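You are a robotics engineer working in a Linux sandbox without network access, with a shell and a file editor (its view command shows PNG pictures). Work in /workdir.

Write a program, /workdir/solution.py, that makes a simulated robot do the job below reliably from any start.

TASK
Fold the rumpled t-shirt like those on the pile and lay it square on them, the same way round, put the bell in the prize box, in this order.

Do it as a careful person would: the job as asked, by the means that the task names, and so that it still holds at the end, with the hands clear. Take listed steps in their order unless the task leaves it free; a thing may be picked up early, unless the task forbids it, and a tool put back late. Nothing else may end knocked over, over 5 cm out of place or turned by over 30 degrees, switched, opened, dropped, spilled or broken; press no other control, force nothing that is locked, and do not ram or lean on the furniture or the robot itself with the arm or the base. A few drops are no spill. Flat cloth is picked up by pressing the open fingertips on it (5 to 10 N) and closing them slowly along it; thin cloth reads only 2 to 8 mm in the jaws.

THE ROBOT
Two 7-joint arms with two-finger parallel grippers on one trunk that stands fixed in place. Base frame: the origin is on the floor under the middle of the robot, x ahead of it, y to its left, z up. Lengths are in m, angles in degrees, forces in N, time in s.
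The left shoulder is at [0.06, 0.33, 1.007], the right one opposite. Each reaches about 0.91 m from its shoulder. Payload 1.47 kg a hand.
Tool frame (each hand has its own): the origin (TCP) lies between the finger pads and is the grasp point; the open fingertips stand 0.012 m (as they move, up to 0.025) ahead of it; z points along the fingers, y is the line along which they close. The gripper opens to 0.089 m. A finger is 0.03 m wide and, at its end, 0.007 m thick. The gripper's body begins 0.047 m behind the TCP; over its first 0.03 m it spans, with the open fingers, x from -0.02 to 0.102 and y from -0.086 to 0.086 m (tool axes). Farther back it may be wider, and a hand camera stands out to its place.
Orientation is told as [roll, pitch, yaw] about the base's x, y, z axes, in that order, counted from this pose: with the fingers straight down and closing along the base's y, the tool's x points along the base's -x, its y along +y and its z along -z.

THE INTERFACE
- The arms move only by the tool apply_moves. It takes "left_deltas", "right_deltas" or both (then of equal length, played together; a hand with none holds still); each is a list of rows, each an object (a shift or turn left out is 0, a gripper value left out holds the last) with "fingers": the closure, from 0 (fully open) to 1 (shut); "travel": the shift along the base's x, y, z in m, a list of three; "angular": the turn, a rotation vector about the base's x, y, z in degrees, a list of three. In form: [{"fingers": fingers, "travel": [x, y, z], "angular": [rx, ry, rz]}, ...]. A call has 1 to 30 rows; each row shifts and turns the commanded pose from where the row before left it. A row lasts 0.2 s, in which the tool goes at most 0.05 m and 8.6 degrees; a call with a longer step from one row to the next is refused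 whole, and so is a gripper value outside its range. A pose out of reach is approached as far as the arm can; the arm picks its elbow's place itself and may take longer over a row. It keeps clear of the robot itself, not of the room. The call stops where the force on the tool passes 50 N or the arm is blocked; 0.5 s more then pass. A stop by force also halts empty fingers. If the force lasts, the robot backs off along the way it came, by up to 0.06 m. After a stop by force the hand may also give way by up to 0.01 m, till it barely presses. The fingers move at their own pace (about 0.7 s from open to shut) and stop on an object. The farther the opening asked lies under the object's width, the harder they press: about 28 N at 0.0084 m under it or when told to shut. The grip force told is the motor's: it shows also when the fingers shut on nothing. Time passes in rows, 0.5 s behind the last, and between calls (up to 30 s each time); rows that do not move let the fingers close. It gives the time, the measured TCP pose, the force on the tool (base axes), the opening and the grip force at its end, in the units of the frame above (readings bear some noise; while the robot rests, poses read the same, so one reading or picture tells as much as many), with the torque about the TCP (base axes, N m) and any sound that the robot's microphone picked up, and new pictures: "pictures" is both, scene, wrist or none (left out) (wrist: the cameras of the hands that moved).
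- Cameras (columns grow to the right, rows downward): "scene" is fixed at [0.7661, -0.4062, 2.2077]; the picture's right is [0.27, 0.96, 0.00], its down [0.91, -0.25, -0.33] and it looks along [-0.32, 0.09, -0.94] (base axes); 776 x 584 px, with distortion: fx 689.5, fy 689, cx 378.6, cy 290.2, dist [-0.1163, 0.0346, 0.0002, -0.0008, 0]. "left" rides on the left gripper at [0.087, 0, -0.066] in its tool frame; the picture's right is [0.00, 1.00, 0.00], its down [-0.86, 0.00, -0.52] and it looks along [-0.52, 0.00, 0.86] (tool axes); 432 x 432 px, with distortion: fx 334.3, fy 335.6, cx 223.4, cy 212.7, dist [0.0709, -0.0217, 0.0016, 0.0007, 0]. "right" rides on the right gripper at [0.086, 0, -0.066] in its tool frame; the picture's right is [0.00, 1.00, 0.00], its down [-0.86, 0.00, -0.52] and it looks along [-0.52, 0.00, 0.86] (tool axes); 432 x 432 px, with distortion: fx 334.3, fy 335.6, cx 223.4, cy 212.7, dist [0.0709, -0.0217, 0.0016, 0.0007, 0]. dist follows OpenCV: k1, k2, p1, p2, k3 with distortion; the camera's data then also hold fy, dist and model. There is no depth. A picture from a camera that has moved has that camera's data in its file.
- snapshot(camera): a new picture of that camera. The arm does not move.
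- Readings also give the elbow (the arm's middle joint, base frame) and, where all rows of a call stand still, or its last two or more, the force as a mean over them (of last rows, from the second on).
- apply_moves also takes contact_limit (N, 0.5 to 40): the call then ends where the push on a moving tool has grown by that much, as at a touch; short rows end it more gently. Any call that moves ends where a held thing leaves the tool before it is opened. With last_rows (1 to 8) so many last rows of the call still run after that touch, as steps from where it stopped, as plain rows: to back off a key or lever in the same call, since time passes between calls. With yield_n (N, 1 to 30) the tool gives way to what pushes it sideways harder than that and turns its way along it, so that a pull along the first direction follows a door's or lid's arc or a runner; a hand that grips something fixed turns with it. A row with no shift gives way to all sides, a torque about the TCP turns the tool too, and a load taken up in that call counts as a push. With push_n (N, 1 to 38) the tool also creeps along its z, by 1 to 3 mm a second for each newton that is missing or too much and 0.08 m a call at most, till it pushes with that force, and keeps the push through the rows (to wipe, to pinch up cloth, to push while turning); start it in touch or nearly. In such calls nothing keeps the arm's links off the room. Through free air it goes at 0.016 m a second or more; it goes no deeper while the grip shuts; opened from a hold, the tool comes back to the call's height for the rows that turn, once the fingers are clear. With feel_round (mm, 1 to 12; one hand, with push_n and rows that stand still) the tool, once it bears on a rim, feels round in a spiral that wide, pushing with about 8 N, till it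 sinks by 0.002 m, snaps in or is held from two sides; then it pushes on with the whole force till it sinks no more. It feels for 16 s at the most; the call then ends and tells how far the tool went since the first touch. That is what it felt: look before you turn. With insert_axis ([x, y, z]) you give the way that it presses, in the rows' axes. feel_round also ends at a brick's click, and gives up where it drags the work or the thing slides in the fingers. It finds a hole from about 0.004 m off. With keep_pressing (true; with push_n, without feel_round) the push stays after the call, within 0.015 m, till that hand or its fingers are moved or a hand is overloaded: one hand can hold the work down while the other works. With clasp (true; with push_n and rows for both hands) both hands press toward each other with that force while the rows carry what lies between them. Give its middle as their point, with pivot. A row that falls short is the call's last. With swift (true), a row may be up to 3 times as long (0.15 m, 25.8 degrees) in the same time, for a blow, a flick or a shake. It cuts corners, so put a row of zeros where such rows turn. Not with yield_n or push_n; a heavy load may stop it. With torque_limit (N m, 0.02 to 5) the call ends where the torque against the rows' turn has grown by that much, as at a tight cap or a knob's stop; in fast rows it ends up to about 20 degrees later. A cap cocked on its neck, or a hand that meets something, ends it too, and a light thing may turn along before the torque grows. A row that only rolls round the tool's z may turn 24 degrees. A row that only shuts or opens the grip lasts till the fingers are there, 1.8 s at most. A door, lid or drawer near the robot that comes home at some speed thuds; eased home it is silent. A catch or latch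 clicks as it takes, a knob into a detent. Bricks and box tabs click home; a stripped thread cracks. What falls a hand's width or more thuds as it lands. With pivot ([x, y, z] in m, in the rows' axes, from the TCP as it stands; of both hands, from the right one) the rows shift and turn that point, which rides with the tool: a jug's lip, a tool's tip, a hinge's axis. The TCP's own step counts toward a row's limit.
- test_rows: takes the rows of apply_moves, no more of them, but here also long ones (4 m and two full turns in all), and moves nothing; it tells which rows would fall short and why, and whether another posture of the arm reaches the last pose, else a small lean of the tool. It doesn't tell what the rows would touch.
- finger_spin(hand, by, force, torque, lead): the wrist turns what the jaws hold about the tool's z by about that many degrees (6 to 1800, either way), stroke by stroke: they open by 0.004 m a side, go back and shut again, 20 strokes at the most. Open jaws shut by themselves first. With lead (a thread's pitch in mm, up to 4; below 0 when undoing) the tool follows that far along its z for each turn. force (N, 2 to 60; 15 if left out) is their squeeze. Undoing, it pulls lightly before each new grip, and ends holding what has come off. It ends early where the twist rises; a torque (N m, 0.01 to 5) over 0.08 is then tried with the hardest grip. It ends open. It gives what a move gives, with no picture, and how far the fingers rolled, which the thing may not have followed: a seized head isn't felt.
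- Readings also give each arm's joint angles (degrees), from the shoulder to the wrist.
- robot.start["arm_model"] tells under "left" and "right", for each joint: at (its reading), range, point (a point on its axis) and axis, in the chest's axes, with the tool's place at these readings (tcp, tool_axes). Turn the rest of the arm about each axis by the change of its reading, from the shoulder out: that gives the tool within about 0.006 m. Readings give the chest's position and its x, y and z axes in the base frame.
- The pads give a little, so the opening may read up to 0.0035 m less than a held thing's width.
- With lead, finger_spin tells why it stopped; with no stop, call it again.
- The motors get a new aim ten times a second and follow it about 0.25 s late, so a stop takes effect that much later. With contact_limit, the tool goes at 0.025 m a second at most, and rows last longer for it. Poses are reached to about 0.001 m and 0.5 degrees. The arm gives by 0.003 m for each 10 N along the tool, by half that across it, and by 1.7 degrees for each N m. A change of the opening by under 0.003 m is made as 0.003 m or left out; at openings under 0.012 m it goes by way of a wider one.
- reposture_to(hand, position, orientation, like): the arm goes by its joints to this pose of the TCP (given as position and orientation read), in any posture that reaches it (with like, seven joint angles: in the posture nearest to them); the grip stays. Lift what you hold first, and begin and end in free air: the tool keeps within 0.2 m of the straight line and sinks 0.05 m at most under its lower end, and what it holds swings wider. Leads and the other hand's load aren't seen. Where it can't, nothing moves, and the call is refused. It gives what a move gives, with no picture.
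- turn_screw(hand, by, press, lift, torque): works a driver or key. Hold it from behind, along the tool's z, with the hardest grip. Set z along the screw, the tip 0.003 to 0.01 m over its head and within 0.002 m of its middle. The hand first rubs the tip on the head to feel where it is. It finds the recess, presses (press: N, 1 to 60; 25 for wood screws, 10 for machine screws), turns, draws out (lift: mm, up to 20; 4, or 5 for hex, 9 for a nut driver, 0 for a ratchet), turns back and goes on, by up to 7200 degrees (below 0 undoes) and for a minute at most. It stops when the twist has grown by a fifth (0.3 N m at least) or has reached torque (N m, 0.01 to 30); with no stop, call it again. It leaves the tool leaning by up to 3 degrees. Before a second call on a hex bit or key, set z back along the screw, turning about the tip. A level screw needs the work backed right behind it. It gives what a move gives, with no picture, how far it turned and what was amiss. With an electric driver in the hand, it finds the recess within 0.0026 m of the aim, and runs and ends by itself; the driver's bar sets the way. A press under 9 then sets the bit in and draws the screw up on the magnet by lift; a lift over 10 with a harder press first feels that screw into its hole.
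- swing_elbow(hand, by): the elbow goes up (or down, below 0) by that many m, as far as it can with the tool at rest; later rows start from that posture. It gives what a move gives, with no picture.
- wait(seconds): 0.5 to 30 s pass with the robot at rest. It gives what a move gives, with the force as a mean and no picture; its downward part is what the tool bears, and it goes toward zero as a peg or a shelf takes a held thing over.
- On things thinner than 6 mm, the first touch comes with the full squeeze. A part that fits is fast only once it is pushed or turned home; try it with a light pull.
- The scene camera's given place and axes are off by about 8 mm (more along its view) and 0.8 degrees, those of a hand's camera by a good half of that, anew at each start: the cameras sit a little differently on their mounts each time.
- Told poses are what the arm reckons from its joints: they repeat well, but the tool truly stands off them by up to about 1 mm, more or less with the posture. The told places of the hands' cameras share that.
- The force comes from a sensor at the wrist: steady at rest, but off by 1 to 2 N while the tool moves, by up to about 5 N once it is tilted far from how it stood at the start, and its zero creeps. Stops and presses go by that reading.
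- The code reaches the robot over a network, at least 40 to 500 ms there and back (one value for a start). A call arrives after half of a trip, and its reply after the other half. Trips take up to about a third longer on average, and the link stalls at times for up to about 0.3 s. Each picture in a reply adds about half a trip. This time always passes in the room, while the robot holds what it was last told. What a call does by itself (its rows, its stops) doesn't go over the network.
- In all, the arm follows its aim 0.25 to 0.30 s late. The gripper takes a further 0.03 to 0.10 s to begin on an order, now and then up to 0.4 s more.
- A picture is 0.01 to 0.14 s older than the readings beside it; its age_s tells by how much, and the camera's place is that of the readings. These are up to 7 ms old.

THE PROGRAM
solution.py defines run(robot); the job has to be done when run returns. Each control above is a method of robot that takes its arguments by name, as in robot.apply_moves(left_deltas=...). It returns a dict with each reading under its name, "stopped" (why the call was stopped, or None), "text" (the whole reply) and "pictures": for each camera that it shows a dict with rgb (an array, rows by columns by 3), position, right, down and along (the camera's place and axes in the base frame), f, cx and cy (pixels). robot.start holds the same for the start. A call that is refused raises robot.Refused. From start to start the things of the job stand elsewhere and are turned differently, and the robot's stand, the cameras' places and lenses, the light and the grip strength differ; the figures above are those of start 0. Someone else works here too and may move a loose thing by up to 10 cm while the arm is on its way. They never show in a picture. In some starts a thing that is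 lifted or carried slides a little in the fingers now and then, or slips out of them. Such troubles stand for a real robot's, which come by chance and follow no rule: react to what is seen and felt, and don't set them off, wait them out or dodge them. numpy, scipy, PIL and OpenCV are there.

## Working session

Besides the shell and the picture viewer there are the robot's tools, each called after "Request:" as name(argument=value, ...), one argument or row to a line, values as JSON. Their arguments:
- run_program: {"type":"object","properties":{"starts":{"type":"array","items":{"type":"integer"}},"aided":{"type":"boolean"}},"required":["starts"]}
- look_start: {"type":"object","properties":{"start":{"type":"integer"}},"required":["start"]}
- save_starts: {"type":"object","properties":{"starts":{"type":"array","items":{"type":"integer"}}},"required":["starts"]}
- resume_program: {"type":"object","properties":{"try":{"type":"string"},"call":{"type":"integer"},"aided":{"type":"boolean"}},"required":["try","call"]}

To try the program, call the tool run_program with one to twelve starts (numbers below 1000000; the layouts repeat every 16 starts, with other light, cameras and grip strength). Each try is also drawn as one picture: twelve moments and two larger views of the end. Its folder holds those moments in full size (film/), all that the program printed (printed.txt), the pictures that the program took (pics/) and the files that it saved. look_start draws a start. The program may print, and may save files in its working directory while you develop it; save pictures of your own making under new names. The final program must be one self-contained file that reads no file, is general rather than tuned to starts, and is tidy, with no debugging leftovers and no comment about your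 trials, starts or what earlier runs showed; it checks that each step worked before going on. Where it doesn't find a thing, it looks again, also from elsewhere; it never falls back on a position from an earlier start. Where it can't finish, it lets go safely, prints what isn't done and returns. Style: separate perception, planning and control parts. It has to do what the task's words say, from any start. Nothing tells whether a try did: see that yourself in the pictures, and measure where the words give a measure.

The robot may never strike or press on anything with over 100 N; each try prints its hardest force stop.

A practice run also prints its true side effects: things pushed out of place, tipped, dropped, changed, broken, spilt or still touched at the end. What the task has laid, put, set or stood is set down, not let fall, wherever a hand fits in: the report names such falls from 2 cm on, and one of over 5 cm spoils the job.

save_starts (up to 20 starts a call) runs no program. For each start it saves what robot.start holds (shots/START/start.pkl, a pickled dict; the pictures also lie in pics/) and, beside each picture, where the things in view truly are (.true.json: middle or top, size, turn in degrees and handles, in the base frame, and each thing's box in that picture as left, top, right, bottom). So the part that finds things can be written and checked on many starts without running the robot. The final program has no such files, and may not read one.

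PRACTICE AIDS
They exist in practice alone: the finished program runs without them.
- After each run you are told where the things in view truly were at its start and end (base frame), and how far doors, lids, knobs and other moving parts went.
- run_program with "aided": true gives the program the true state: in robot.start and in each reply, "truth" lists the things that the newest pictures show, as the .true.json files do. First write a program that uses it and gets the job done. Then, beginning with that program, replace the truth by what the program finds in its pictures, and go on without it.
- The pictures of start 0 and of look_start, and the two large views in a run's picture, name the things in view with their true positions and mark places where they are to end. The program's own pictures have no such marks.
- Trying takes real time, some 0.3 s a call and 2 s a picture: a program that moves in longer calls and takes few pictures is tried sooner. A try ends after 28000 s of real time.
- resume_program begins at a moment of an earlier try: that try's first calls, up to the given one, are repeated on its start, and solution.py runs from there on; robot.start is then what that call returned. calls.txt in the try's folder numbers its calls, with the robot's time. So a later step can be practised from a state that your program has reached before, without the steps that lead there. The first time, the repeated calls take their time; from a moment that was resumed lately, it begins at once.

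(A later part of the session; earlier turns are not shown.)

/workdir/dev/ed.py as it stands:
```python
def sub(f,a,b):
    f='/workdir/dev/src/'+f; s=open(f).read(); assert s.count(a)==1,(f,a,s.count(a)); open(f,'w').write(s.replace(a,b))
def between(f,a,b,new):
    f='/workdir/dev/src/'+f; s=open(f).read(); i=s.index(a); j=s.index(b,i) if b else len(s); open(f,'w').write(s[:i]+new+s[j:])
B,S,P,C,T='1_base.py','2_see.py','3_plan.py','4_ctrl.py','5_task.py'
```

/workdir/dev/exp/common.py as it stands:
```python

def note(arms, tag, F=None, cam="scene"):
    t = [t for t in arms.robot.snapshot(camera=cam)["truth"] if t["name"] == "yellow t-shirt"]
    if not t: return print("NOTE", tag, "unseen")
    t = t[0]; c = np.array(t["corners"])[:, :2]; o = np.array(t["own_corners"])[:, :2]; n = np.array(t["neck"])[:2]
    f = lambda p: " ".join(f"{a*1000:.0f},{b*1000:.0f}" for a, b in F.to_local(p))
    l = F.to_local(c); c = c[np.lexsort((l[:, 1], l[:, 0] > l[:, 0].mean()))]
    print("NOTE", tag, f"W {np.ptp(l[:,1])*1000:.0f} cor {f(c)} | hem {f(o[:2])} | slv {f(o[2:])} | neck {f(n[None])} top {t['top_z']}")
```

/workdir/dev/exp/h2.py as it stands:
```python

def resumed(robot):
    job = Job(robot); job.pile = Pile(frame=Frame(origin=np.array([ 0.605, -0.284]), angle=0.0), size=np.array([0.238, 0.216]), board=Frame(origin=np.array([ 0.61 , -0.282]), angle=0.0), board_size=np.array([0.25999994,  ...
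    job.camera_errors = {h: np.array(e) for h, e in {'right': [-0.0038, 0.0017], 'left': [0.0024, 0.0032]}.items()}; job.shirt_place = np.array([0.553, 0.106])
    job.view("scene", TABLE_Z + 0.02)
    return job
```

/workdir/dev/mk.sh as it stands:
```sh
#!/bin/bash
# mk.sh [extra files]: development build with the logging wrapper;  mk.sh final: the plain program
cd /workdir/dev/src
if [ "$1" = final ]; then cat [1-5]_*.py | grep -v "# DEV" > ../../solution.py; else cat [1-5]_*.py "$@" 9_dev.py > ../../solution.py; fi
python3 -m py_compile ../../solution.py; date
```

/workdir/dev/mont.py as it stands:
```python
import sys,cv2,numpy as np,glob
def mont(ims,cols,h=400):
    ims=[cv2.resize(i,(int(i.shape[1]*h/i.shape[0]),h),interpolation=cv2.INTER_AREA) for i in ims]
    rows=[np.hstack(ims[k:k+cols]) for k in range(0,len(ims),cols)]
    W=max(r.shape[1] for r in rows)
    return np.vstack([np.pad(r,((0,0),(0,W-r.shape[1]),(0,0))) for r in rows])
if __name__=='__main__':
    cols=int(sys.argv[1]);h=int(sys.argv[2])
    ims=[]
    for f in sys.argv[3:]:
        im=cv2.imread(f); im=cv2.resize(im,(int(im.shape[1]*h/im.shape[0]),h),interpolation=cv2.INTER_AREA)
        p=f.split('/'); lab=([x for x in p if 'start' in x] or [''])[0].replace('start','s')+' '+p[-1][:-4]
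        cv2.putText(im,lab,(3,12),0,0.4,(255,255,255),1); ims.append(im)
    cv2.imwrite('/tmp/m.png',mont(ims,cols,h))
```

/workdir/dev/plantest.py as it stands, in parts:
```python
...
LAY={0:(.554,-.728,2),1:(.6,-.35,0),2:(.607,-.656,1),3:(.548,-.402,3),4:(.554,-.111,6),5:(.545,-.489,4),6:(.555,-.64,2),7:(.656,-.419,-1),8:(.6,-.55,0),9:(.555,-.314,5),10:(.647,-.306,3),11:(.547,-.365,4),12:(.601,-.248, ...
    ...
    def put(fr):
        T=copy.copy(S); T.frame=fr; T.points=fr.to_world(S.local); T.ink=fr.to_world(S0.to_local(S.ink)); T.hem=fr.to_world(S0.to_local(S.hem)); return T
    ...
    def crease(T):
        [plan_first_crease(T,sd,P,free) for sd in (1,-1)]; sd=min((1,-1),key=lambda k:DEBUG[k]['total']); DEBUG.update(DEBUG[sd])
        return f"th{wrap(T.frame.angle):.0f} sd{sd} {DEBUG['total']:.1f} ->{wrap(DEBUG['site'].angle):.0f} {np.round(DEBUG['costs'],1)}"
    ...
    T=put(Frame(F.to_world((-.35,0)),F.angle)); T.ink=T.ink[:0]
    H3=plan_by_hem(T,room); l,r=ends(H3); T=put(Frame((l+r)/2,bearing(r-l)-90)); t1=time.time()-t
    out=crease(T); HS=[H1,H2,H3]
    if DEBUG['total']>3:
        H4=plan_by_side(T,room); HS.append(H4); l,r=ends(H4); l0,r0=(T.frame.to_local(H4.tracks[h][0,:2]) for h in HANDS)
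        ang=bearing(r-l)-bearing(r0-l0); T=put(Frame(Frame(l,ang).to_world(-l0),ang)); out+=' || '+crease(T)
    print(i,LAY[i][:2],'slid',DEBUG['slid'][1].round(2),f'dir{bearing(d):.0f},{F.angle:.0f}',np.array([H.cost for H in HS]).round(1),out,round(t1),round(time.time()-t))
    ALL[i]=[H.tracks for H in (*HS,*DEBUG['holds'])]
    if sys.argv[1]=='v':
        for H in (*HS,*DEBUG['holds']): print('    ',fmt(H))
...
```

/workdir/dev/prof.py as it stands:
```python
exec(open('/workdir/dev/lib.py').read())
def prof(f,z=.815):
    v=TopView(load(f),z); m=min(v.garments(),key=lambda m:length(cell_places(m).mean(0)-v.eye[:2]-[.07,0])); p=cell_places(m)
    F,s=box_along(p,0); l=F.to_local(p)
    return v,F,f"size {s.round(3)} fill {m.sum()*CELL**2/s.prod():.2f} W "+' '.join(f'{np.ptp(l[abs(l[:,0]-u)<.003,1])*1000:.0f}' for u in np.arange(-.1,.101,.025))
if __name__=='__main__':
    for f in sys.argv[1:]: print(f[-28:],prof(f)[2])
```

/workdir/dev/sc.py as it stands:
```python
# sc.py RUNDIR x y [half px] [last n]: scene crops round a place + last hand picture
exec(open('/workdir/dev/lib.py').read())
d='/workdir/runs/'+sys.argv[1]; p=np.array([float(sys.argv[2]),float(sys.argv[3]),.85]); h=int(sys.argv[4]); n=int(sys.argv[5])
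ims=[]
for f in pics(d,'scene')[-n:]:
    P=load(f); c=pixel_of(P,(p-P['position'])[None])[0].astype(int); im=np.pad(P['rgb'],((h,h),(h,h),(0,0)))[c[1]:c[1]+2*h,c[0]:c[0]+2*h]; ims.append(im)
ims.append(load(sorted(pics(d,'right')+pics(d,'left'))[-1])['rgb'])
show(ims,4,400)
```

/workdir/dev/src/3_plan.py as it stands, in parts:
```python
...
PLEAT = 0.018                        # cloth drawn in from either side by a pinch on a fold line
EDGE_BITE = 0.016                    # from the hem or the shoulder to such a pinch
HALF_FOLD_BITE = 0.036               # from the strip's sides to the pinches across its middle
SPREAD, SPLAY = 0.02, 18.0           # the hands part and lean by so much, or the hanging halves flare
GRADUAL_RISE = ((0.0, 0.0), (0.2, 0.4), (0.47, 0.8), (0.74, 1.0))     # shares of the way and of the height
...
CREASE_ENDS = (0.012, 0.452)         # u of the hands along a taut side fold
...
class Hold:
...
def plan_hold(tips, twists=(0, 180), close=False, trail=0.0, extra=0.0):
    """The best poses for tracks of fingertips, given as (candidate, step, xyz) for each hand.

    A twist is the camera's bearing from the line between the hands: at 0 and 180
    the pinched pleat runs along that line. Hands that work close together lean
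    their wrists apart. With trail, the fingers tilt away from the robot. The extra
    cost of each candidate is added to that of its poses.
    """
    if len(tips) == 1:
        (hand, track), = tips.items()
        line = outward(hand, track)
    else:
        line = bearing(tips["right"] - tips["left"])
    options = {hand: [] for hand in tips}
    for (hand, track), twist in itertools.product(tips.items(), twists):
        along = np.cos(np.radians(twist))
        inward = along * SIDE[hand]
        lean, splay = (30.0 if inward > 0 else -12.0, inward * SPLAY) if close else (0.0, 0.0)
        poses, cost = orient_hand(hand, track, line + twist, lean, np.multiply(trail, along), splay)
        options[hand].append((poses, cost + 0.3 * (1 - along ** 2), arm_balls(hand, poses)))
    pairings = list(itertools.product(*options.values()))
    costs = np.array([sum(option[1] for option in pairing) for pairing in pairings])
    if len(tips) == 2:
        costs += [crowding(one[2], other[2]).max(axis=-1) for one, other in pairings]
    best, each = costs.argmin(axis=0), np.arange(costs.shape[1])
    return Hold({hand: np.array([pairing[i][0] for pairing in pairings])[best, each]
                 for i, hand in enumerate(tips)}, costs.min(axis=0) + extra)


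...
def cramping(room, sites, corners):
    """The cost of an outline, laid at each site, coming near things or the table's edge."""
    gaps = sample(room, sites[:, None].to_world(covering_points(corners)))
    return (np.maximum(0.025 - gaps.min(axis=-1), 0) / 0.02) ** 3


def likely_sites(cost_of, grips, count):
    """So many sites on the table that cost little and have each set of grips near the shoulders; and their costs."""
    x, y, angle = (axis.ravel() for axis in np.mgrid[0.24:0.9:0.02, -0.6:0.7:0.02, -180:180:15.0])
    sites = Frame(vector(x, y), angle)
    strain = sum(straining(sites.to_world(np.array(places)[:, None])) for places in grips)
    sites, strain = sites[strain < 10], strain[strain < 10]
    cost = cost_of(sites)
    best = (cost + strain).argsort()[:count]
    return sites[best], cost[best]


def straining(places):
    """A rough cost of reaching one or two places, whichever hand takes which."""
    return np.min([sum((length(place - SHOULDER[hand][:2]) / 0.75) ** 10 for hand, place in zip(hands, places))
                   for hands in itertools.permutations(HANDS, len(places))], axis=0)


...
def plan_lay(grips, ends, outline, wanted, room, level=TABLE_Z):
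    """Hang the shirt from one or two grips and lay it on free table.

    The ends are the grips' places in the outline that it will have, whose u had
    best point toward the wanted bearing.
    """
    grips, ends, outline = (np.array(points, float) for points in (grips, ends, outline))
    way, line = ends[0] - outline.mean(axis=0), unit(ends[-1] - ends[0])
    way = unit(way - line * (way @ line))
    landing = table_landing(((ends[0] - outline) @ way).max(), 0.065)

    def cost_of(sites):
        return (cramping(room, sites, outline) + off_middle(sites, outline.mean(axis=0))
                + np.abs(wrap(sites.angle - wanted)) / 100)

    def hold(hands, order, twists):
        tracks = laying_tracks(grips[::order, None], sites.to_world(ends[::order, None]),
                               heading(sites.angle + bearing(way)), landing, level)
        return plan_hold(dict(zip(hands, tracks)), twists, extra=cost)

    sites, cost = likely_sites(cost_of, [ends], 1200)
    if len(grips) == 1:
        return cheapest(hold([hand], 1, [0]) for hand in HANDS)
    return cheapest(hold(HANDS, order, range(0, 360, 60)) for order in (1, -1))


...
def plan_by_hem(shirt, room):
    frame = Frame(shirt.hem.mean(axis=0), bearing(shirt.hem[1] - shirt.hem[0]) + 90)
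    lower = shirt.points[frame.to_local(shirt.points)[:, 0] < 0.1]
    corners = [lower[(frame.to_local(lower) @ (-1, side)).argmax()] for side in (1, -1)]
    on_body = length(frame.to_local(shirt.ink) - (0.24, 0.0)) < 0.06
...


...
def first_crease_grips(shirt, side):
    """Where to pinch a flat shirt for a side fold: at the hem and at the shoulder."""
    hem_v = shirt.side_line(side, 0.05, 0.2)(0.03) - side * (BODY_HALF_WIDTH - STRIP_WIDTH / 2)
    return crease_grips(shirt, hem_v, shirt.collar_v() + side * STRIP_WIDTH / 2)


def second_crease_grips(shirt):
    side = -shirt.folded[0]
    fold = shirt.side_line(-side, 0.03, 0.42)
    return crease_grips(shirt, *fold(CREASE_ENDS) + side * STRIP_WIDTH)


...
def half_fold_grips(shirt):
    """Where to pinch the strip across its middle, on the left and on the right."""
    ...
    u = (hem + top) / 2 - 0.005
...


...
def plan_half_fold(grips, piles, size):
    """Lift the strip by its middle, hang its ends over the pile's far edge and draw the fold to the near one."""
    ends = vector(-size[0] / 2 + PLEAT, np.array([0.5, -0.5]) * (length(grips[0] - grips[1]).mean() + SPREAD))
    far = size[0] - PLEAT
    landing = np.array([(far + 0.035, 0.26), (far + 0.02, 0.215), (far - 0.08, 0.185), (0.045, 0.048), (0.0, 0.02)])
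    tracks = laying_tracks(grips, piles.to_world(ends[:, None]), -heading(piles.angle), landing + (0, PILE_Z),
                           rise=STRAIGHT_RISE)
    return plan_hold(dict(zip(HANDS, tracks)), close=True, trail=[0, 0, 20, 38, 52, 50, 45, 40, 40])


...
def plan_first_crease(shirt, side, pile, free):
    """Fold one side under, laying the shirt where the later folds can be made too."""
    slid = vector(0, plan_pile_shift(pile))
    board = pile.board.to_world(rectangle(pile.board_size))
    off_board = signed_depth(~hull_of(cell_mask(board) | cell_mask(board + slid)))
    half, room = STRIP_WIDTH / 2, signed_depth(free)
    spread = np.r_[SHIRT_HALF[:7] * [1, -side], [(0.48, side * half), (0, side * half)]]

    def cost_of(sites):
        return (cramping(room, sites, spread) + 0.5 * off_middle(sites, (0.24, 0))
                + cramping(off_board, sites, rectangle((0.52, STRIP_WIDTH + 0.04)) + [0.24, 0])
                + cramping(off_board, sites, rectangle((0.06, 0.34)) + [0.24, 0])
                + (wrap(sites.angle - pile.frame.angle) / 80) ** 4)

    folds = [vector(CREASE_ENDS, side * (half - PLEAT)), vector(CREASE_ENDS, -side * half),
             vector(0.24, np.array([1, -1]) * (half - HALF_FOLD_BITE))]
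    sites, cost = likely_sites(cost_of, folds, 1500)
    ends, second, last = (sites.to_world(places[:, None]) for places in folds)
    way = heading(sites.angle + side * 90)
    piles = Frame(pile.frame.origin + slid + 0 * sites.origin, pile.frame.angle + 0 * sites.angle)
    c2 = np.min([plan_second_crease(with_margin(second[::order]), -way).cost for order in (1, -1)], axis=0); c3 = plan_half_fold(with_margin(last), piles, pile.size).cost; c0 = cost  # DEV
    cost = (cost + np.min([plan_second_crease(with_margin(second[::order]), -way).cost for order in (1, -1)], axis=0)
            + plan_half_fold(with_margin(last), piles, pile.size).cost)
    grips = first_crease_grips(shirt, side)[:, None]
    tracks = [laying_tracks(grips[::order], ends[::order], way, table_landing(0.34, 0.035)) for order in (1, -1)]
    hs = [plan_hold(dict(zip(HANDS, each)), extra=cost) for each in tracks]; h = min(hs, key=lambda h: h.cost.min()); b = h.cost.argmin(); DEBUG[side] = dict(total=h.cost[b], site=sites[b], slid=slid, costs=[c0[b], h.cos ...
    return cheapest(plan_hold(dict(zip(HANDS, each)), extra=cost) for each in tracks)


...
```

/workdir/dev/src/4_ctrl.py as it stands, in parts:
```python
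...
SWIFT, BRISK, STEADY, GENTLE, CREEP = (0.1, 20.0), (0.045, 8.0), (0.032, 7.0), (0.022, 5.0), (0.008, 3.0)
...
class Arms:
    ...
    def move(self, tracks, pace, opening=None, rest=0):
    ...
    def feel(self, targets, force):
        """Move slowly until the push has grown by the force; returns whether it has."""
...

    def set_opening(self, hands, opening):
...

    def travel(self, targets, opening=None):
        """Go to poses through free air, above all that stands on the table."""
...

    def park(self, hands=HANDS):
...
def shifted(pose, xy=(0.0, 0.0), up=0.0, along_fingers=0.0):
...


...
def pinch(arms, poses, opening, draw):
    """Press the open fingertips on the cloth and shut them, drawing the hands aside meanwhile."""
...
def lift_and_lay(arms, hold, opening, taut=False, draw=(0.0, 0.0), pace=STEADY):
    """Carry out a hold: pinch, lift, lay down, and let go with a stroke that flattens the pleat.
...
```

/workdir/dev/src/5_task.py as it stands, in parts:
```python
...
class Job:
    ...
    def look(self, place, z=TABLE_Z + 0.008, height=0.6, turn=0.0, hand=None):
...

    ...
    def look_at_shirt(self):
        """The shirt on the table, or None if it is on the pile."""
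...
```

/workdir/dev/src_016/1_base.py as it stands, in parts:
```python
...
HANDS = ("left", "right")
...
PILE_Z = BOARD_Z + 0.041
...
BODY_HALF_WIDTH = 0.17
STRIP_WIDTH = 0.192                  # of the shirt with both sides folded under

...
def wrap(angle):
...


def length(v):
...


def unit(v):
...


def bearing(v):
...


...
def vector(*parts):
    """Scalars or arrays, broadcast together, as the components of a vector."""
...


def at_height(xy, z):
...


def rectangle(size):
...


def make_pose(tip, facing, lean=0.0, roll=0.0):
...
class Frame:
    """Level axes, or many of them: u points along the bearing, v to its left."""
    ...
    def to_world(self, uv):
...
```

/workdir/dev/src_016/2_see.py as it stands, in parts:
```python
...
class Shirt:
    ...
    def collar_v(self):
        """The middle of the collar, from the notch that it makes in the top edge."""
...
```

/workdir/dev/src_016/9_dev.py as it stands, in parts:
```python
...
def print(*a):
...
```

```bash
cd /workdir/dev; python3 - <<'EOF'
exec(open('/workdir/dev/ed.py').read())
sub(P,'''    ends = vector(-size[0] / 2 + PLEAT, np.array([0.5, -0.5]) * (length(grips[0] - grips[1]).mean() + SPREAD))
    far = size[0] - PLEAT
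''','''    far = size[0] - 0.012
    ends = vector(size[0] / 2 - far, np.array([0.5, -0.5]) * (length(grips[0] - grips[1]).mean() + SPREAD))
''')
EOF
cat > exp/c.py <<'EOF'

SPLAY = 27.0
def run(robot):
    job = resumed(robot); arms = job.arms
    shirt = job.look_at_shirt(); arms.park()
    piles = Frame(job.pile.frame.origin[None], np.array([job.pile.frame.angle]))
    hold = plan_half_fold(half_fold_grips(shirt)[:, None], piles, job.pile.size)[0]
    F = job.pile.frame
    lift_and_lay(arms, hold, 0.05, pace=GENTLE); note(arms, "parked", F)
    job.look(F.origin, PILE_Z + 0.012, height=0.45)
    for v in (-0.07, -0.025, 0.025, 0.07):
        p = make_pose(at_height(F.to_world((-0.104, v)), PILE_Z + 0.04), -80.0)
        if v == -0.07: arms.travel({"right": p}, 0.0)
        arms.move({"right": [p]}, STEADY); arms.feel({"right": shifted(p, up=-0.04)}, 10); arms.move({"right": [p]}, STEADY)
    job.look(F.origin, PILE_Z + 0.012, height=0.45); note(arms, "patted", F, "right")
EOF
./mk.sh ../exp/h2.py ../exp/common.py ../exp/c.py
python3 - <<'EOF'
s=open('/workdir/dev/plantest.py').read()
a=s.index("    H3=plan_by_hem"); b=s.index("    print(i,LAY")
s=s[:a]+'''    H3=plan_by_hem(T,room); l,r=ends(H3); T=put(Frame((l+r)/2,bearing(r-l)-90)); t1=time.time()-t
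    out=crease(T); HS=[H1,H2,H3]
    if 'u' in sys.argv[1]:
        T=put(Frame(F.to_world((-.35,0)),F.angle)); H3=plan_by_hem(T,room); l,r=ends(H3); T=put(Frame((l+r)/2,bearing(r-l)+90)); out+=f' || {H3.cost:.1f} '+crease(T)
'''+s[b:]
s=s.replace("sys.argv[1]=='v'","'v' in sys.argv[1]")
open('/workdir/dev/plantest.py','w').write(s)
EOF
timeout 550 python3 plantest.py u 0 1 2 4 5 7 12 14
```

```text
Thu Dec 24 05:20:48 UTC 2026
0 (0.554, -0.728) slid 0.38 dir90,0 [0.3 0.2 2.2] th180 sd-1 8.7 ->-15 [0.6 6.2 0.2 1.6] || 1.7 th0 sd1 2.2 ->15 [0.1 0.9 0.2 1.1] 7 22
1 (0.6, -0.35) slid 0.06 dir90,0 [ 0.5  0.1 31.9] th75 sd1 1.1 ->60 [0.5 0.3 0.  0.3] || 1.5 th-60 sd-1 2.6 ->-75 [1.  0.3 0.  1.3] 7 19
2 (0.607, -0.656) slid 0.36 dir90,0 [ 0.3  0.  16.1] th-105 sd1 3.5 ->-30 [0.5 1.1 0.2 1.7] || 2.1 th0 sd1 3.3 ->15 [1.  0.8 0.6 0.9] 6 18
4 (0.554, -0.111) slid 0.0 dir90,0 [1.2 1.2 3.7] th150 sd1 153.2 ->-60 [  1.4 143.    0.2   8.6] || 1.8 th-45 sd-1 27.8 ->-75 [ 2.2  1.3  0.2 24.1] 7 22
5 (0.545, -0.489) slid 0.12 dir90,0 [0.5 0.  7.9] th-105 sd1 3.6 ->-30 [0.1 0.5 0.1 2.9] || 0.9 th-75 sd-1 2.6 ->-15 [0.3 0.6 0.1 1.6] 7 22
7 (0.656, -0.419) slid 0.2 dir90,0 [ 0.5  0.1 31.9] th75 sd1 2.8 ->90 [2.  0.2 0.  0.7] || 2.8 th0 sd1 4.2 ->90 [2.  1.6 0.  0.7] 7 21
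12 (0.601, -0.248) slid 0.0 dir90,0 [0.7 0.4 2. ] th165 sd1 7.3 ->90 [3.4 1.6 0.  2.3] || 1.9 th-60 sd-1 6.8 ->-75 [3.1 0.5 0.  3.2] 5 20
14 (0.651, -0.323) slid 0.08 dir90,0 [ 0.6  0.2 22. ] th90 sd1 2.4 ->90 [1.6 0.2 0.  0.7] || 2.5 th-75 sd-1 5.8 ->-75 [2.  0.5 0.  3.2] 7 21
```

Request:
resume_program(
  try="016_start2",
  call=110,
  aided=true,
)

```text
start 2: the program ran to its end; ended at 398 s after 33 calls; force stops 0; side effects: club board was pushed out of place; picture: runs/020_start2/film.png
truly, at the start (base frame, m): yellow t-shirt middle [0.654, 0.046, 0.775], its own corners (two of the hem, then the upper outer ends) [[0.594, 0.019, 0.741], [0.644, 0.068, 0.741], [0.762, 0.04, 0.741], [0.68, 0.008, 0.741]], the middle of its top edge [0.671, 0.024, 0.816], 17% lying open; bell middle [0.298, -0.479, 0.759], turned 146.0 degrees; club box top [0.368, -0.7, 0.761], turned -87.0 degrees; prize board middle [0.365, -0.637, 0.748], turned -87.0 degrees; prize box middle [0.368, -0.7, 0.774], turned -87.0 degrees; red reflector middle [0.38, -0.744, 0.772], turned -1.0 degrees; folded yellow t-shirt middle [0.602, -0.659, 0.788], turned -88.0 degrees; folded yellow t-shirt middle [0.61, -0.654, 0.767], turned -91.0 degrees; t-shirt board middle [0.607, -0.656, 0.748], turned -89.0 degrees
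truly, at the end (base frame, m): yellow t-shirt middle [0.602, -0.286, 0.811], its own corners (two of the hem, then the upper outer ends) [[0.728, -0.192, 0.804], [0.706, -0.324, 0.811], [0.659, -0.282, 0.811], [0.667, -0.282, 0.804]], the middle of its top edge [0.718, -0.3, 0.802], 29% lying open; bell middle [0.298, -0.479, 0.759], turned 146.0 degrees; club box top [0.368, -0.7, 0.761], turned -87.0 degrees; folded yellow t-shirt middle [0.603, -0.286, 0.788], turned -88.0 degrees; folded yellow t-shirt middle [0.612, -0.281, 0.767], turned -91.0 degrees; t-shirt board middle [0.608, -0.283, 0.748], turned -90.0 degrees
```

```bash
cd /workdir/dev; grep -v TRUTH ../runs/020_start2/log.txt | cut -c1-150 | grep -E "NOTE|feel"; python3 prof.py $(ls ../runs/020_start2/pics/*_right.png); python3 mont.py 3 520 ../runs/019_start2/pics/170_right.png $(ls ../runs/020_start2/pics/*_right.png)
```

```text
NOTE parked W 225 cor -114,-100 -110,86 93,-122 119,103 | hem 123,92 100,-40 | slv 54,2 62,2 | neck 112,-16 top 0.835
  [20] feel t=377 rt=15 | r [0.502,-0.354,0.807] [-80,0,0] w=0.0 F=[-0.8,0.2,4.7] q=[-114,-21,110,132,28,44,56] stopped in row 9 (right hand): the for
  [23] feel t=382 rt=16 | r [0.502,-0.309,0.806] [-80,0,0] w=0.0 F=[-0.3,-0.1,4.5] q=[-108,-21,109,132,30,44,61] stopped in row 9 (right hand): the fo
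  [26] feel t=389 rt=15 | r [0.501,-0.259,0.803] [-80,0,0] w=0.0 F=[-1.3,0.1,3.5] q=[-103,-23,111,131,32,45,66] stopped in row 9 (right hand): the for
  [29] feel t=394 rt=14 | r [0.502,-0.213,0.806] [-80,0,0] w=0.0 F=[0.2,0.7,4.0] q=[-99,-25,112,129,33,46,71] stopped in row 8 (right hand): the force
NOTE patted W 226 cor -117,-101 -106,92 94,-122 119,104 | hem 123,92 101,-40 | slv 54,2 62,2 | neck 113,-16 top 0.835
20_start2/pics/162_right.png size [0.249 0.241] fill 0.85 W 196 202 202 208 216 222 230 238 236
20_start2/pics/178_right.png size [0.249 0.241] fill 0.86 W 196 202 204 210 216 224 230 238 236
20_start2/pics/179_right.png size [0.249 0.241] fill 0.86 W 196 202 204 210 216 224 230 238 236
```

View /tmp/m.png

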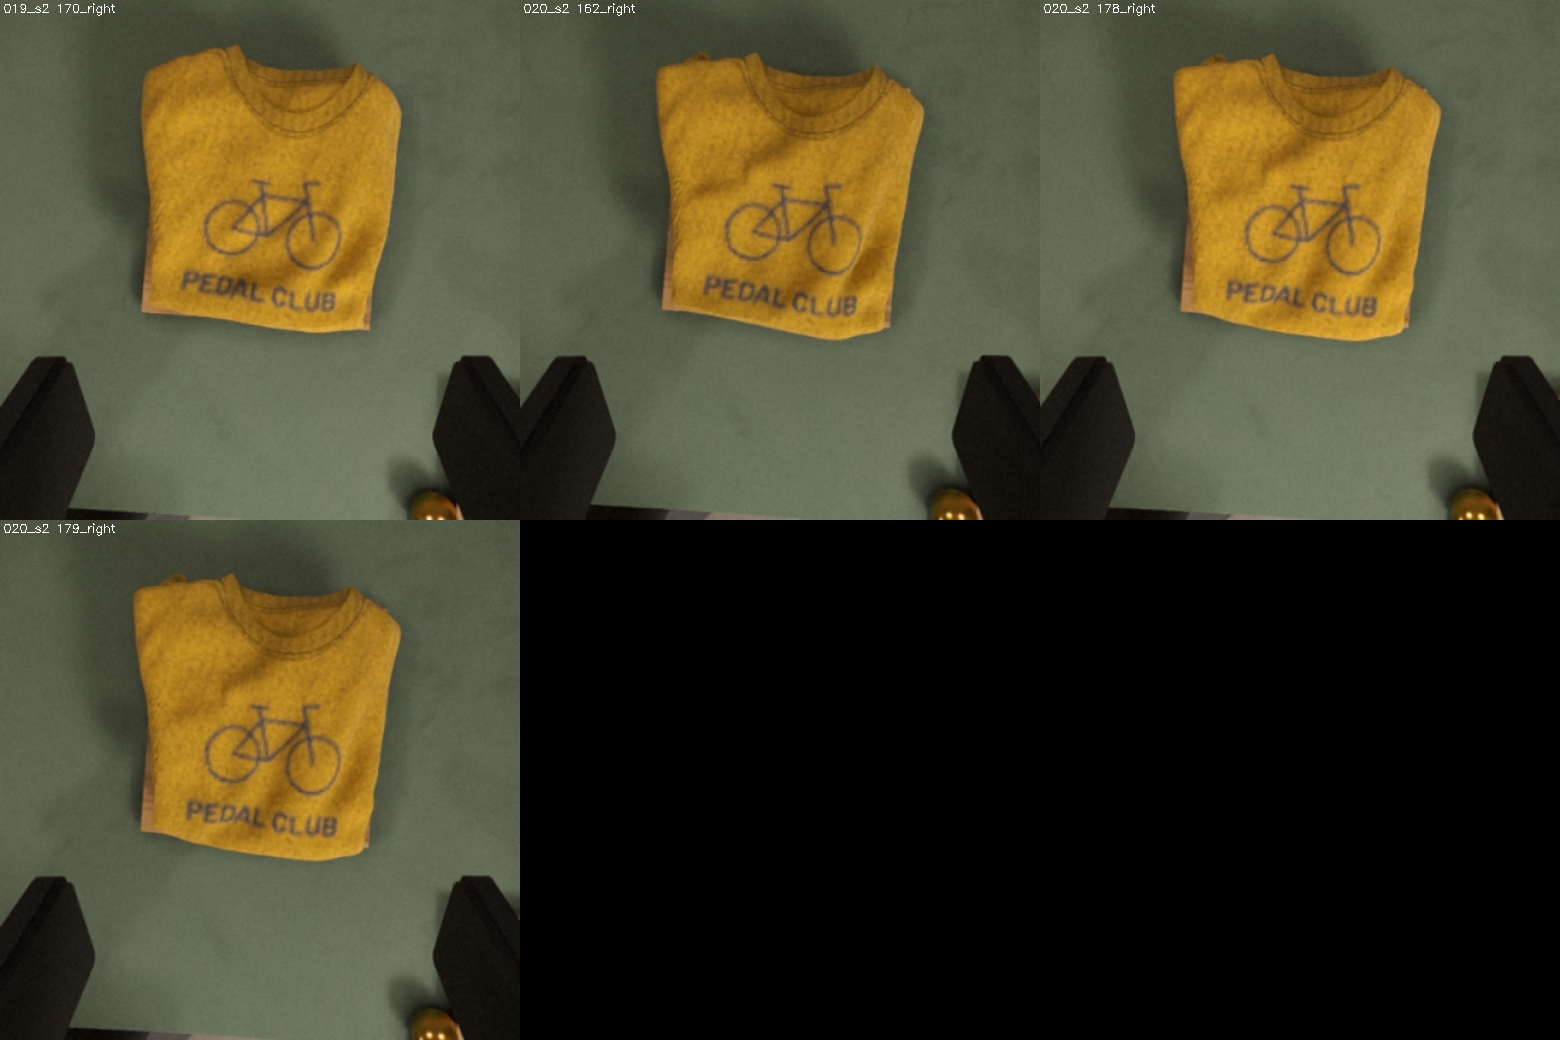

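```bash
cd /workdir/dev; cat > exp/d.py <<'EOF'

SPLAY, SPREAD, HALF_FOLD_BITE = 6.0, 0.01, 0.056
def run(robot):
    job = resumed(robot); arms = job.arms
    shirt = job.look_at_shirt(); arms.park()
    piles = Frame(job.pile.frame.origin[None], np.array([job.pile.frame.angle]))
    hold = plan_half_fold(half_fold_grips(shirt)[:, None], piles, job.pile.size)[0]
    print(hold.cost, [t[0].round(2) for t in hold.tracks.values()])
    part = lambda s: {h: t[s] for h, t in hold.tracks.items()}
    F = job.pile.frame
    G = Frame(np.mean([t[0, :2] for t in hold.tracks.values()], 0), shirt.frame.angle)
    pinch(arms, part(0), 0.05, (0, 0))
    arms.move(part(slice(1, 2)), STEADY, rest=2); note(arms, "up", G)
    arms.move(part(slice(2, 5)), STEADY, rest=2); note(arms, "top", F)
    arms.move(part(slice(5, 7)), GENTLE); note(arms, 6, F)
    arms.move(part(slice(7, 9)), GENTLE); note(arms, 8, F)
    arms.set_opening(HANDS, 0.028)
    arms.move({hand: [shifted(t[-1], 0.04 * unit(t[-1, :2] - t[-2, :2]), 0.017)] for hand, t in hold.tracks.items()}, GENTLE)
    arms.park(); note(arms, "parked", F)
    job.look(F.origin, PILE_Z + 0.012, height=0.45)
EOF
./mk.sh ../exp/h2.py ../exp/common.py ../exp/d.py
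```

```text
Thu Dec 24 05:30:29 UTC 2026
```

Request:
resume_program(
  try="016_start2",
  call=110,
  aided=true,
)

```text
start 2: the program ran to its end; ended at 370 s after 22 calls; force stops 0; side effects: club board was pushed out of place; picture: runs/021_start2/film.png
truly, at the start (base frame, m): yellow t-shirt middle [0.654, 0.046, 0.775], its own corners (two of the hem, then the upper outer ends) [[0.594, 0.019, 0.741], [0.644, 0.068, 0.741], [0.762, 0.04, 0.741], [0.68, 0.008, 0.741]], the middle of its top edge [0.671, 0.024, 0.816], 17% lying open; bell middle [0.298, -0.479, 0.759], turned 146.0 degrees; club box top [0.368, -0.7, 0.761], turned -87.0 degrees; prize board middle [0.365, -0.637, 0.748], turned -87.0 degrees; prize box middle [0.368, -0.7, 0.774], turned -87.0 degrees; red reflector middle [0.38, -0.744, 0.772], turned -1.0 degrees; folded yellow t-shirt middle [0.602, -0.659, 0.788], turned -88.0 degrees; folded yellow t-shirt middle [0.61, -0.654, 0.767], turned -91.0 degrees; t-shirt board middle [0.607, -0.656, 0.748], turned -89.0 degrees
truly, at the end (base frame, m): yellow t-shirt middle [0.601, -0.281, 0.811], its own corners (two of the hem, then the upper outer ends) [[0.698, -0.252, 0.817], [0.713, -0.317, 0.807], [0.664, -0.274, 0.809], [0.655, -0.254, 0.805]], the middle of its top edge [0.713, -0.288, 0.8], 28% lying open; bell middle [0.298, -0.479, 0.759], turned 146.0 degrees; club box top [0.368, -0.7, 0.761], turned -87.0 degrees; folded yellow t-shirt middle [0.603, -0.286, 0.788], turned -89.0 degrees; folded yellow t-shirt middle [0.612, -0.281, 0.767], turned -91.0 degrees; t-shirt board middle [0.608, -0.283, 0.748], turned -90.0 degrees
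```

```bash
cd /workdir/dev; grep -v -E "TRUTH|snapshot" ../runs/021_start2/log.txt | cut -c1-230; python3 prof.py $(ls ../runs/021_start2/pics/*_right.png); python3 sc.py 021_start2 .62 -.28 120 3
```

```text
  [2] look_at_shirt>look>travel>move t=326 rt=3 | l [0.457,0.147,1.258] [-24,31,0] w=88.9 F=[-1.3,-0.1,-0.3] q=[-26,-33,30,101,27,79,-19] 
  [4] park>travel>move t=330 rt=4 | l [0.228,0.694,1.077] [65,0,0] w=88.9 F=[-1.1,0.1,0.0] q=[-64,-14,-1,110,0,85,0] 
3.941084228733285 [array([  0.57,   0.15,   0.74,  78.82, -12.  ,   0.  ]), array([ 5.5000e-01,  7.0000e-02,  7.4000e-01, -1.0118e+02, -1.2000e+01,
        0.0000e+00])]
  [5] pinch>travel>move t=334 rt=4 | l [0.57,0.156,0.91] [78,-12,0] w=50.7 F=[-0.7,0.0,-0.2] q=[-21,18,39,106,0,60,95] | r [0.549,0.058,0.91] [-101,-12,0] w=49.9 F=[0.1,0.0,0.0] q=[17,26,22,94,-2,54,139] 
  [6] pinch>move t=336 rt=9 | l [0.567,0.147,0.754] [79,-12,0] w=50.7 F=[-0.7,0.2,-0.4] q=[-15,33,33,114,-8,38,99] | r [0.551,0.067,0.754] [-101,-12,0] w=49.9 F=[0.1,-0.3,0.3] q=[20,40,19,98,-7,34,140] 
  [7] pinch t=339 rt=22 | l [0.568,0.143,0.748] [79,-12,0] w=7.3 F=[-1.9,-0.3,7.6] q=[-14,34,32,114,-9,36,99] | r [0.553,0.071,0.749] [-101,-12,0] w=7.5 F=[-0.4,0.3,7.6] q=[21,41,19,98,-7,34,140] 
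  [8] move t=343 rt=38 | l [0.566,0.147,1.022] [79,-18,1] w=6.8 F=[-1.3,-0.8,-0.8] q=[-25,14,42,93,8,76,93] | r [0.549,0.069,1.02] [-101,-18,0] w=7.3 F=[0.1,0.2,0.0] q=[16,20,23,84,4,64,137] 
NOTE up W 180 cor -12,-88 -40,78 38,-88 17,92 | hem -37,29 -9,-6 | slv -5,-4 -18,20 | neck 61,-4 top 1.042
  [10] move t=348 rt=46 | l [0.759,-0.24,1.058] [90,-26,-63] w=6.0 F=[-0.8,-1.4,-1.1] q=[36,58,7,44,-50,17,150] | r [0.759,-0.328,1.058] [-90,-18,52] w=6.5 F=[-0.2,1.1,-0.3] q=[-22,13,21,105,53,20,35] 
NOTE top W 190 cor 146,-94 148,94 210,-96 214,90 | hem 126,36 154,-21 | slv 157,0 142,24 | neck 208,-1 top 1.07
  [12] move t=351 rt=26 | l [0.644,-0.239,0.984] [90,-18,-45] w=6.0 F=[-0.7,-0.7,-0.5] q=[40,42,10,71,-48,30,162] | r [0.643,-0.329,0.982] [-90,-18,45] w=6.5 F=[-0.3,0.8,-0.1] q=[-25,-2,23,128,68,22,22] 
NOTE 6 W 210 cor 31,-94 27,93 123,-109 134,101 | hem 114,37 133,-34 | slv 85,2 76,24 | neck 140,-4 top 0.997
  [14] move t=354 rt=39 | l [0.498,-0.24,0.818] [90,-18,-40] w=6.0 F=[-0.6,-0.5,-0.9] q=[83,44,-35,102,-29,3,176] | r [0.5,-0.327,0.819] [-90,-18,40] w=6.5 F=[0.2,0.1,0.4] q=[-24,-3,22,151,110,22,-23] 
NOTE 8 W 228 cor -111,-92 -117,95 91,-118 98,110 | hem 92,32 108,-33 | slv 59,10 49,30 | neck 108,-4 top 0.837
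  [16] set_opening t=356 rt=14 | l [0.497,-0.239,0.818] [90,-18,-40] w=28.1 F=[-1.0,0.3,-0.5] q=[82,43,-34,102,-29,4,176] | r [0.5,-0.327,0.819] [-90,-18,40] w=28.3 F=[-0.2,-0.1,0.1] q=[-24,-3,22,151,109,22,-23] 
  [17] move t=358 rt=13 | l [0.458,-0.241,0.835] [90,-18,-40] w=28.1 F=[-0.8,0.2,-0.7] q=[95,41,-42,108,-16,4,168] | r [0.457,-0.329,0.835] [-90,-18,40] w=28.3 F=[0.1,-0.3,0.1] q=[-24,-16,20,161,103,26,-15] 
  [18] park>travel>move t=362 rt=6 | l [0.232,0.693,1.077] [65,0,0] w=28.1 F=[-1.4,0.5,-0.5] q=[-4,-24,-48,109,-17,88,16] | r [0.23,-0.693,1.076] [-65,0,0] w=28.3 F=[-0.1,-0.2,0.2] q=[-56,-15,-8,110,-2,84,2] 
  [19] park>reposture t=365 rt=3 | l [0.229,0.692,1.077] [65,0,0] w=28.1 F=[-0.8,0.3,-0.1] q=[-60,-15,-4,110,-1,85,1] 
NOTE parked W 228 cor -115,-92 -118,97 91,-118 98,110 | hem 93,32 108,-33 | slv 59,10 50,30 | neck 108,-4 top 0.837
  [21] look>travel>move t=369 rt=4 | r [0.523,-0.291,1.068] [5,31,0] w=88.9 F=[-0.4,-0.2,0.0] q=[-20,-30,21,135,18,43,-13] 
END real 260
21_start2/pics/166_right.png size [0.25 0.23] fill 0.88 W 196 198 200 210 216 224 228 228 218
```

View /tmp/m.png

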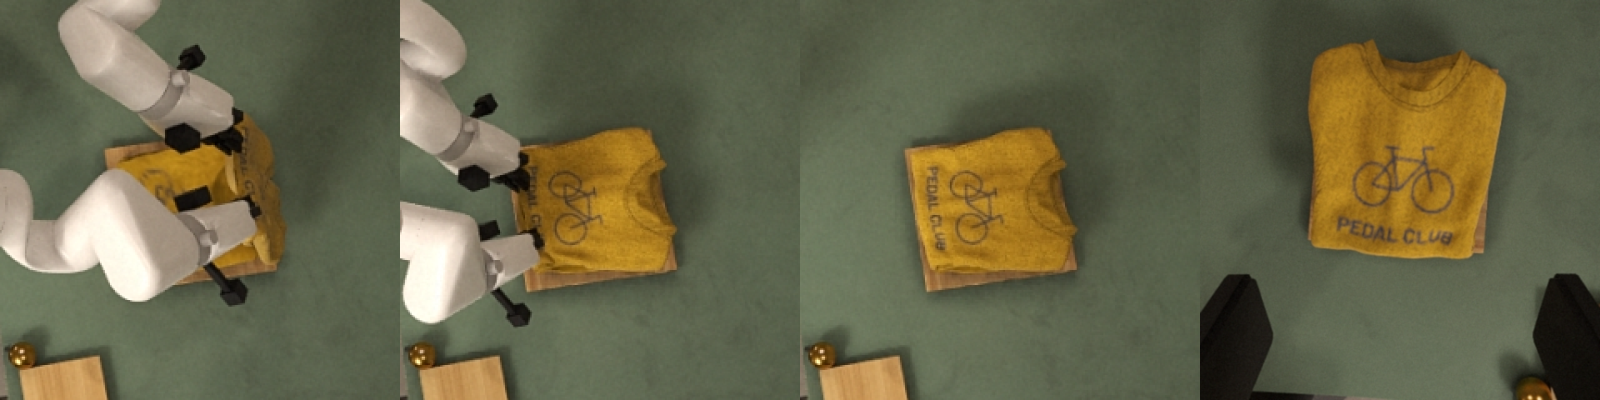

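```bash
cd /workdir/dev
python3 - <<'EOF'
exec(open('/workdir/dev/ed.py').read())
between(P,'def likely_sites','def straining','''def likely_sites(cost_of, grips, angles, count):
    """For each angle, so many sites that cost little and have each set of grips in reach; and their costs."""
    places = np.mgrid[0.24:0.9:0.02, -0.6:0.7:0.02].reshape(2, -1).T
    origins, costs = [], []
    for angle in angles:
        sites = Frame(places, np.full(len(places), angle))
        cost = cost_of(sites)
        best = np.argsort(cost + sum(straining(sites.to_world(each[:, None])) for each in grips))[:count]
        origins.append(places[best])
        costs.append(cost[best])
    return Frame(np.concatenate(origins), np.repeat(angles, count)), np.concatenate(costs)


''')
sub(P,'likely_sites(cost_of, [ends], 1200)','likely_sites(cost_of, [ends], np.arange(-180.0, 180.0, 15.0), 60)')
sub(P,'likely_sites(cost_of, folds, 1500)','likely_sites(cost_of, folds, np.arange(-90.0, 91.0, 10.0), 100)')
sub(P,'''                + cramping(off_board, sites, rectangle((0.06, 0.34)) + [0.24, 0])
                + (wrap(sites.angle - pile.frame.angle) / 80) ** 4)''','''                + cramping(off_board, sites, rectangle((0.06, 0.3)) + [0.24, 0]) + (sites.angle / 80) ** 4)''')
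sub(P,'HALF_FOLD_BITE = 0.036 ','HALF_FOLD_BITE = 0.052 ')
sub(P,'SPREAD, SPLAY = 0.02, 18.0 ','SPREAD, SPLAY = 0.012, 7.0 ')
sub(P,'(30.0 if inward > 0','(36.0 if inward > 0')
sub(B,'STRIP_WIDTH = 0.192                  # of the shirt with both sides folded under','''STRIP_WIDTHS = np.array([0.205, 0.18])     # at the hem and the shoulders, with both sides folded under
STRIP_WIDTH = STRIP_WIDTHS.mean()''')
sub(P,'(BODY_HALF_WIDTH - STRIP_WIDTH / 2)','(BODY_HALF_WIDTH - STRIP_WIDTHS[0] / 2)')
sub(P,'shirt.collar_v() + side * STRIP_WIDTH / 2','shirt.collar_v() + side * STRIP_WIDTHS[1] / 2')
sub(P,'*fold(CREASE_ENDS) + side * STRIP_WIDTH)','*fold(CREASE_ENDS) + side * STRIP_WIDTHS)')
EOF
(timeout 550 python3 plantest.py u 0 1 2 4 > /tmp/a.txt &  timeout 550 python3 plantest.py u 5 7 12 14; wait; cat /tmp/a.txt)
```

```text
5 (0.545, -0.489) slid 0.12 dir90,0 [0.5 0.  1.2] th180 sd-1 5.2 ->80 [1.  2.9 0.  1.2] || 0.9 th-75 sd-1 5.1 ->-80 [1.1 0.1 0.  4. ] 5 23
7 (0.656, -0.419) slid 0.2 dir90,0 [0.5 0.1 1.5] th180 sd1 6.5 ->-60 [0.8 2.4 0.2 3.2] || 2.8 th0 sd1 8.4 ->90 [1.9 3.5 0.  3.1] 8 27
12 (0.601, -0.248) slid 0.0 dir90,0 [0.7 0.4 2. ] th165 sd1 10.4 ->90 [2.1 1.9 0.  6.4] || 1.9 th-60 sd-1 8.2 ->-70 [1.2 0.6 0.  6.4] 8 27
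14 (0.651, -0.323) slid 0.08 dir90,0 [0.6 0.2 2.1] th165 sd1 5.2 ->90 [3.  1.1 0.  1.1] || 2.5 th-60 sd-1 9.0 ->-70 [1.1 0.7 0.  7.2] 8 27
0 (0.554, -0.728) slid 0.38 dir90,0 [0.3 0.2 1.2] th-165 sd-1 11.8 ->-10 [0.3 5.1 0.4 6. ] || 1.7 th0 sd1 6.6 ->10 [0.  0.9 0.2 5.5] 5 22
1 (0.6, -0.35) slid 0.06 dir90,0 [0.5 0.1 1.5] th180 sd1 4.9 ->90 [1.7 2.1 0.  1. ] || 1.5 th-60 sd-1 4.1 ->-70 [1.6 0.3 0.  2.2] 7 21
2 (0.607, -0.656) slid 0.36 dir90,0 [0.3 0.  1.2] th180 sd-1 11.4 ->-90 [8.  1.2 0.  2.1] || 2.1 th0 sd1 6.2 ->40 [1.3 1.  0.2 3.8] 6 23
4 (0.554, -0.111) slid 0.0 dir90,0 [1.2 1.2 3.3] th165 sd1 35.2 ->-50 [ 2.3 27.   0.3  5.6] || 1.8 th-45 sd-1 29.5 ->-70 [ 7.3  1.3  0.3 20.6] 7 22
```

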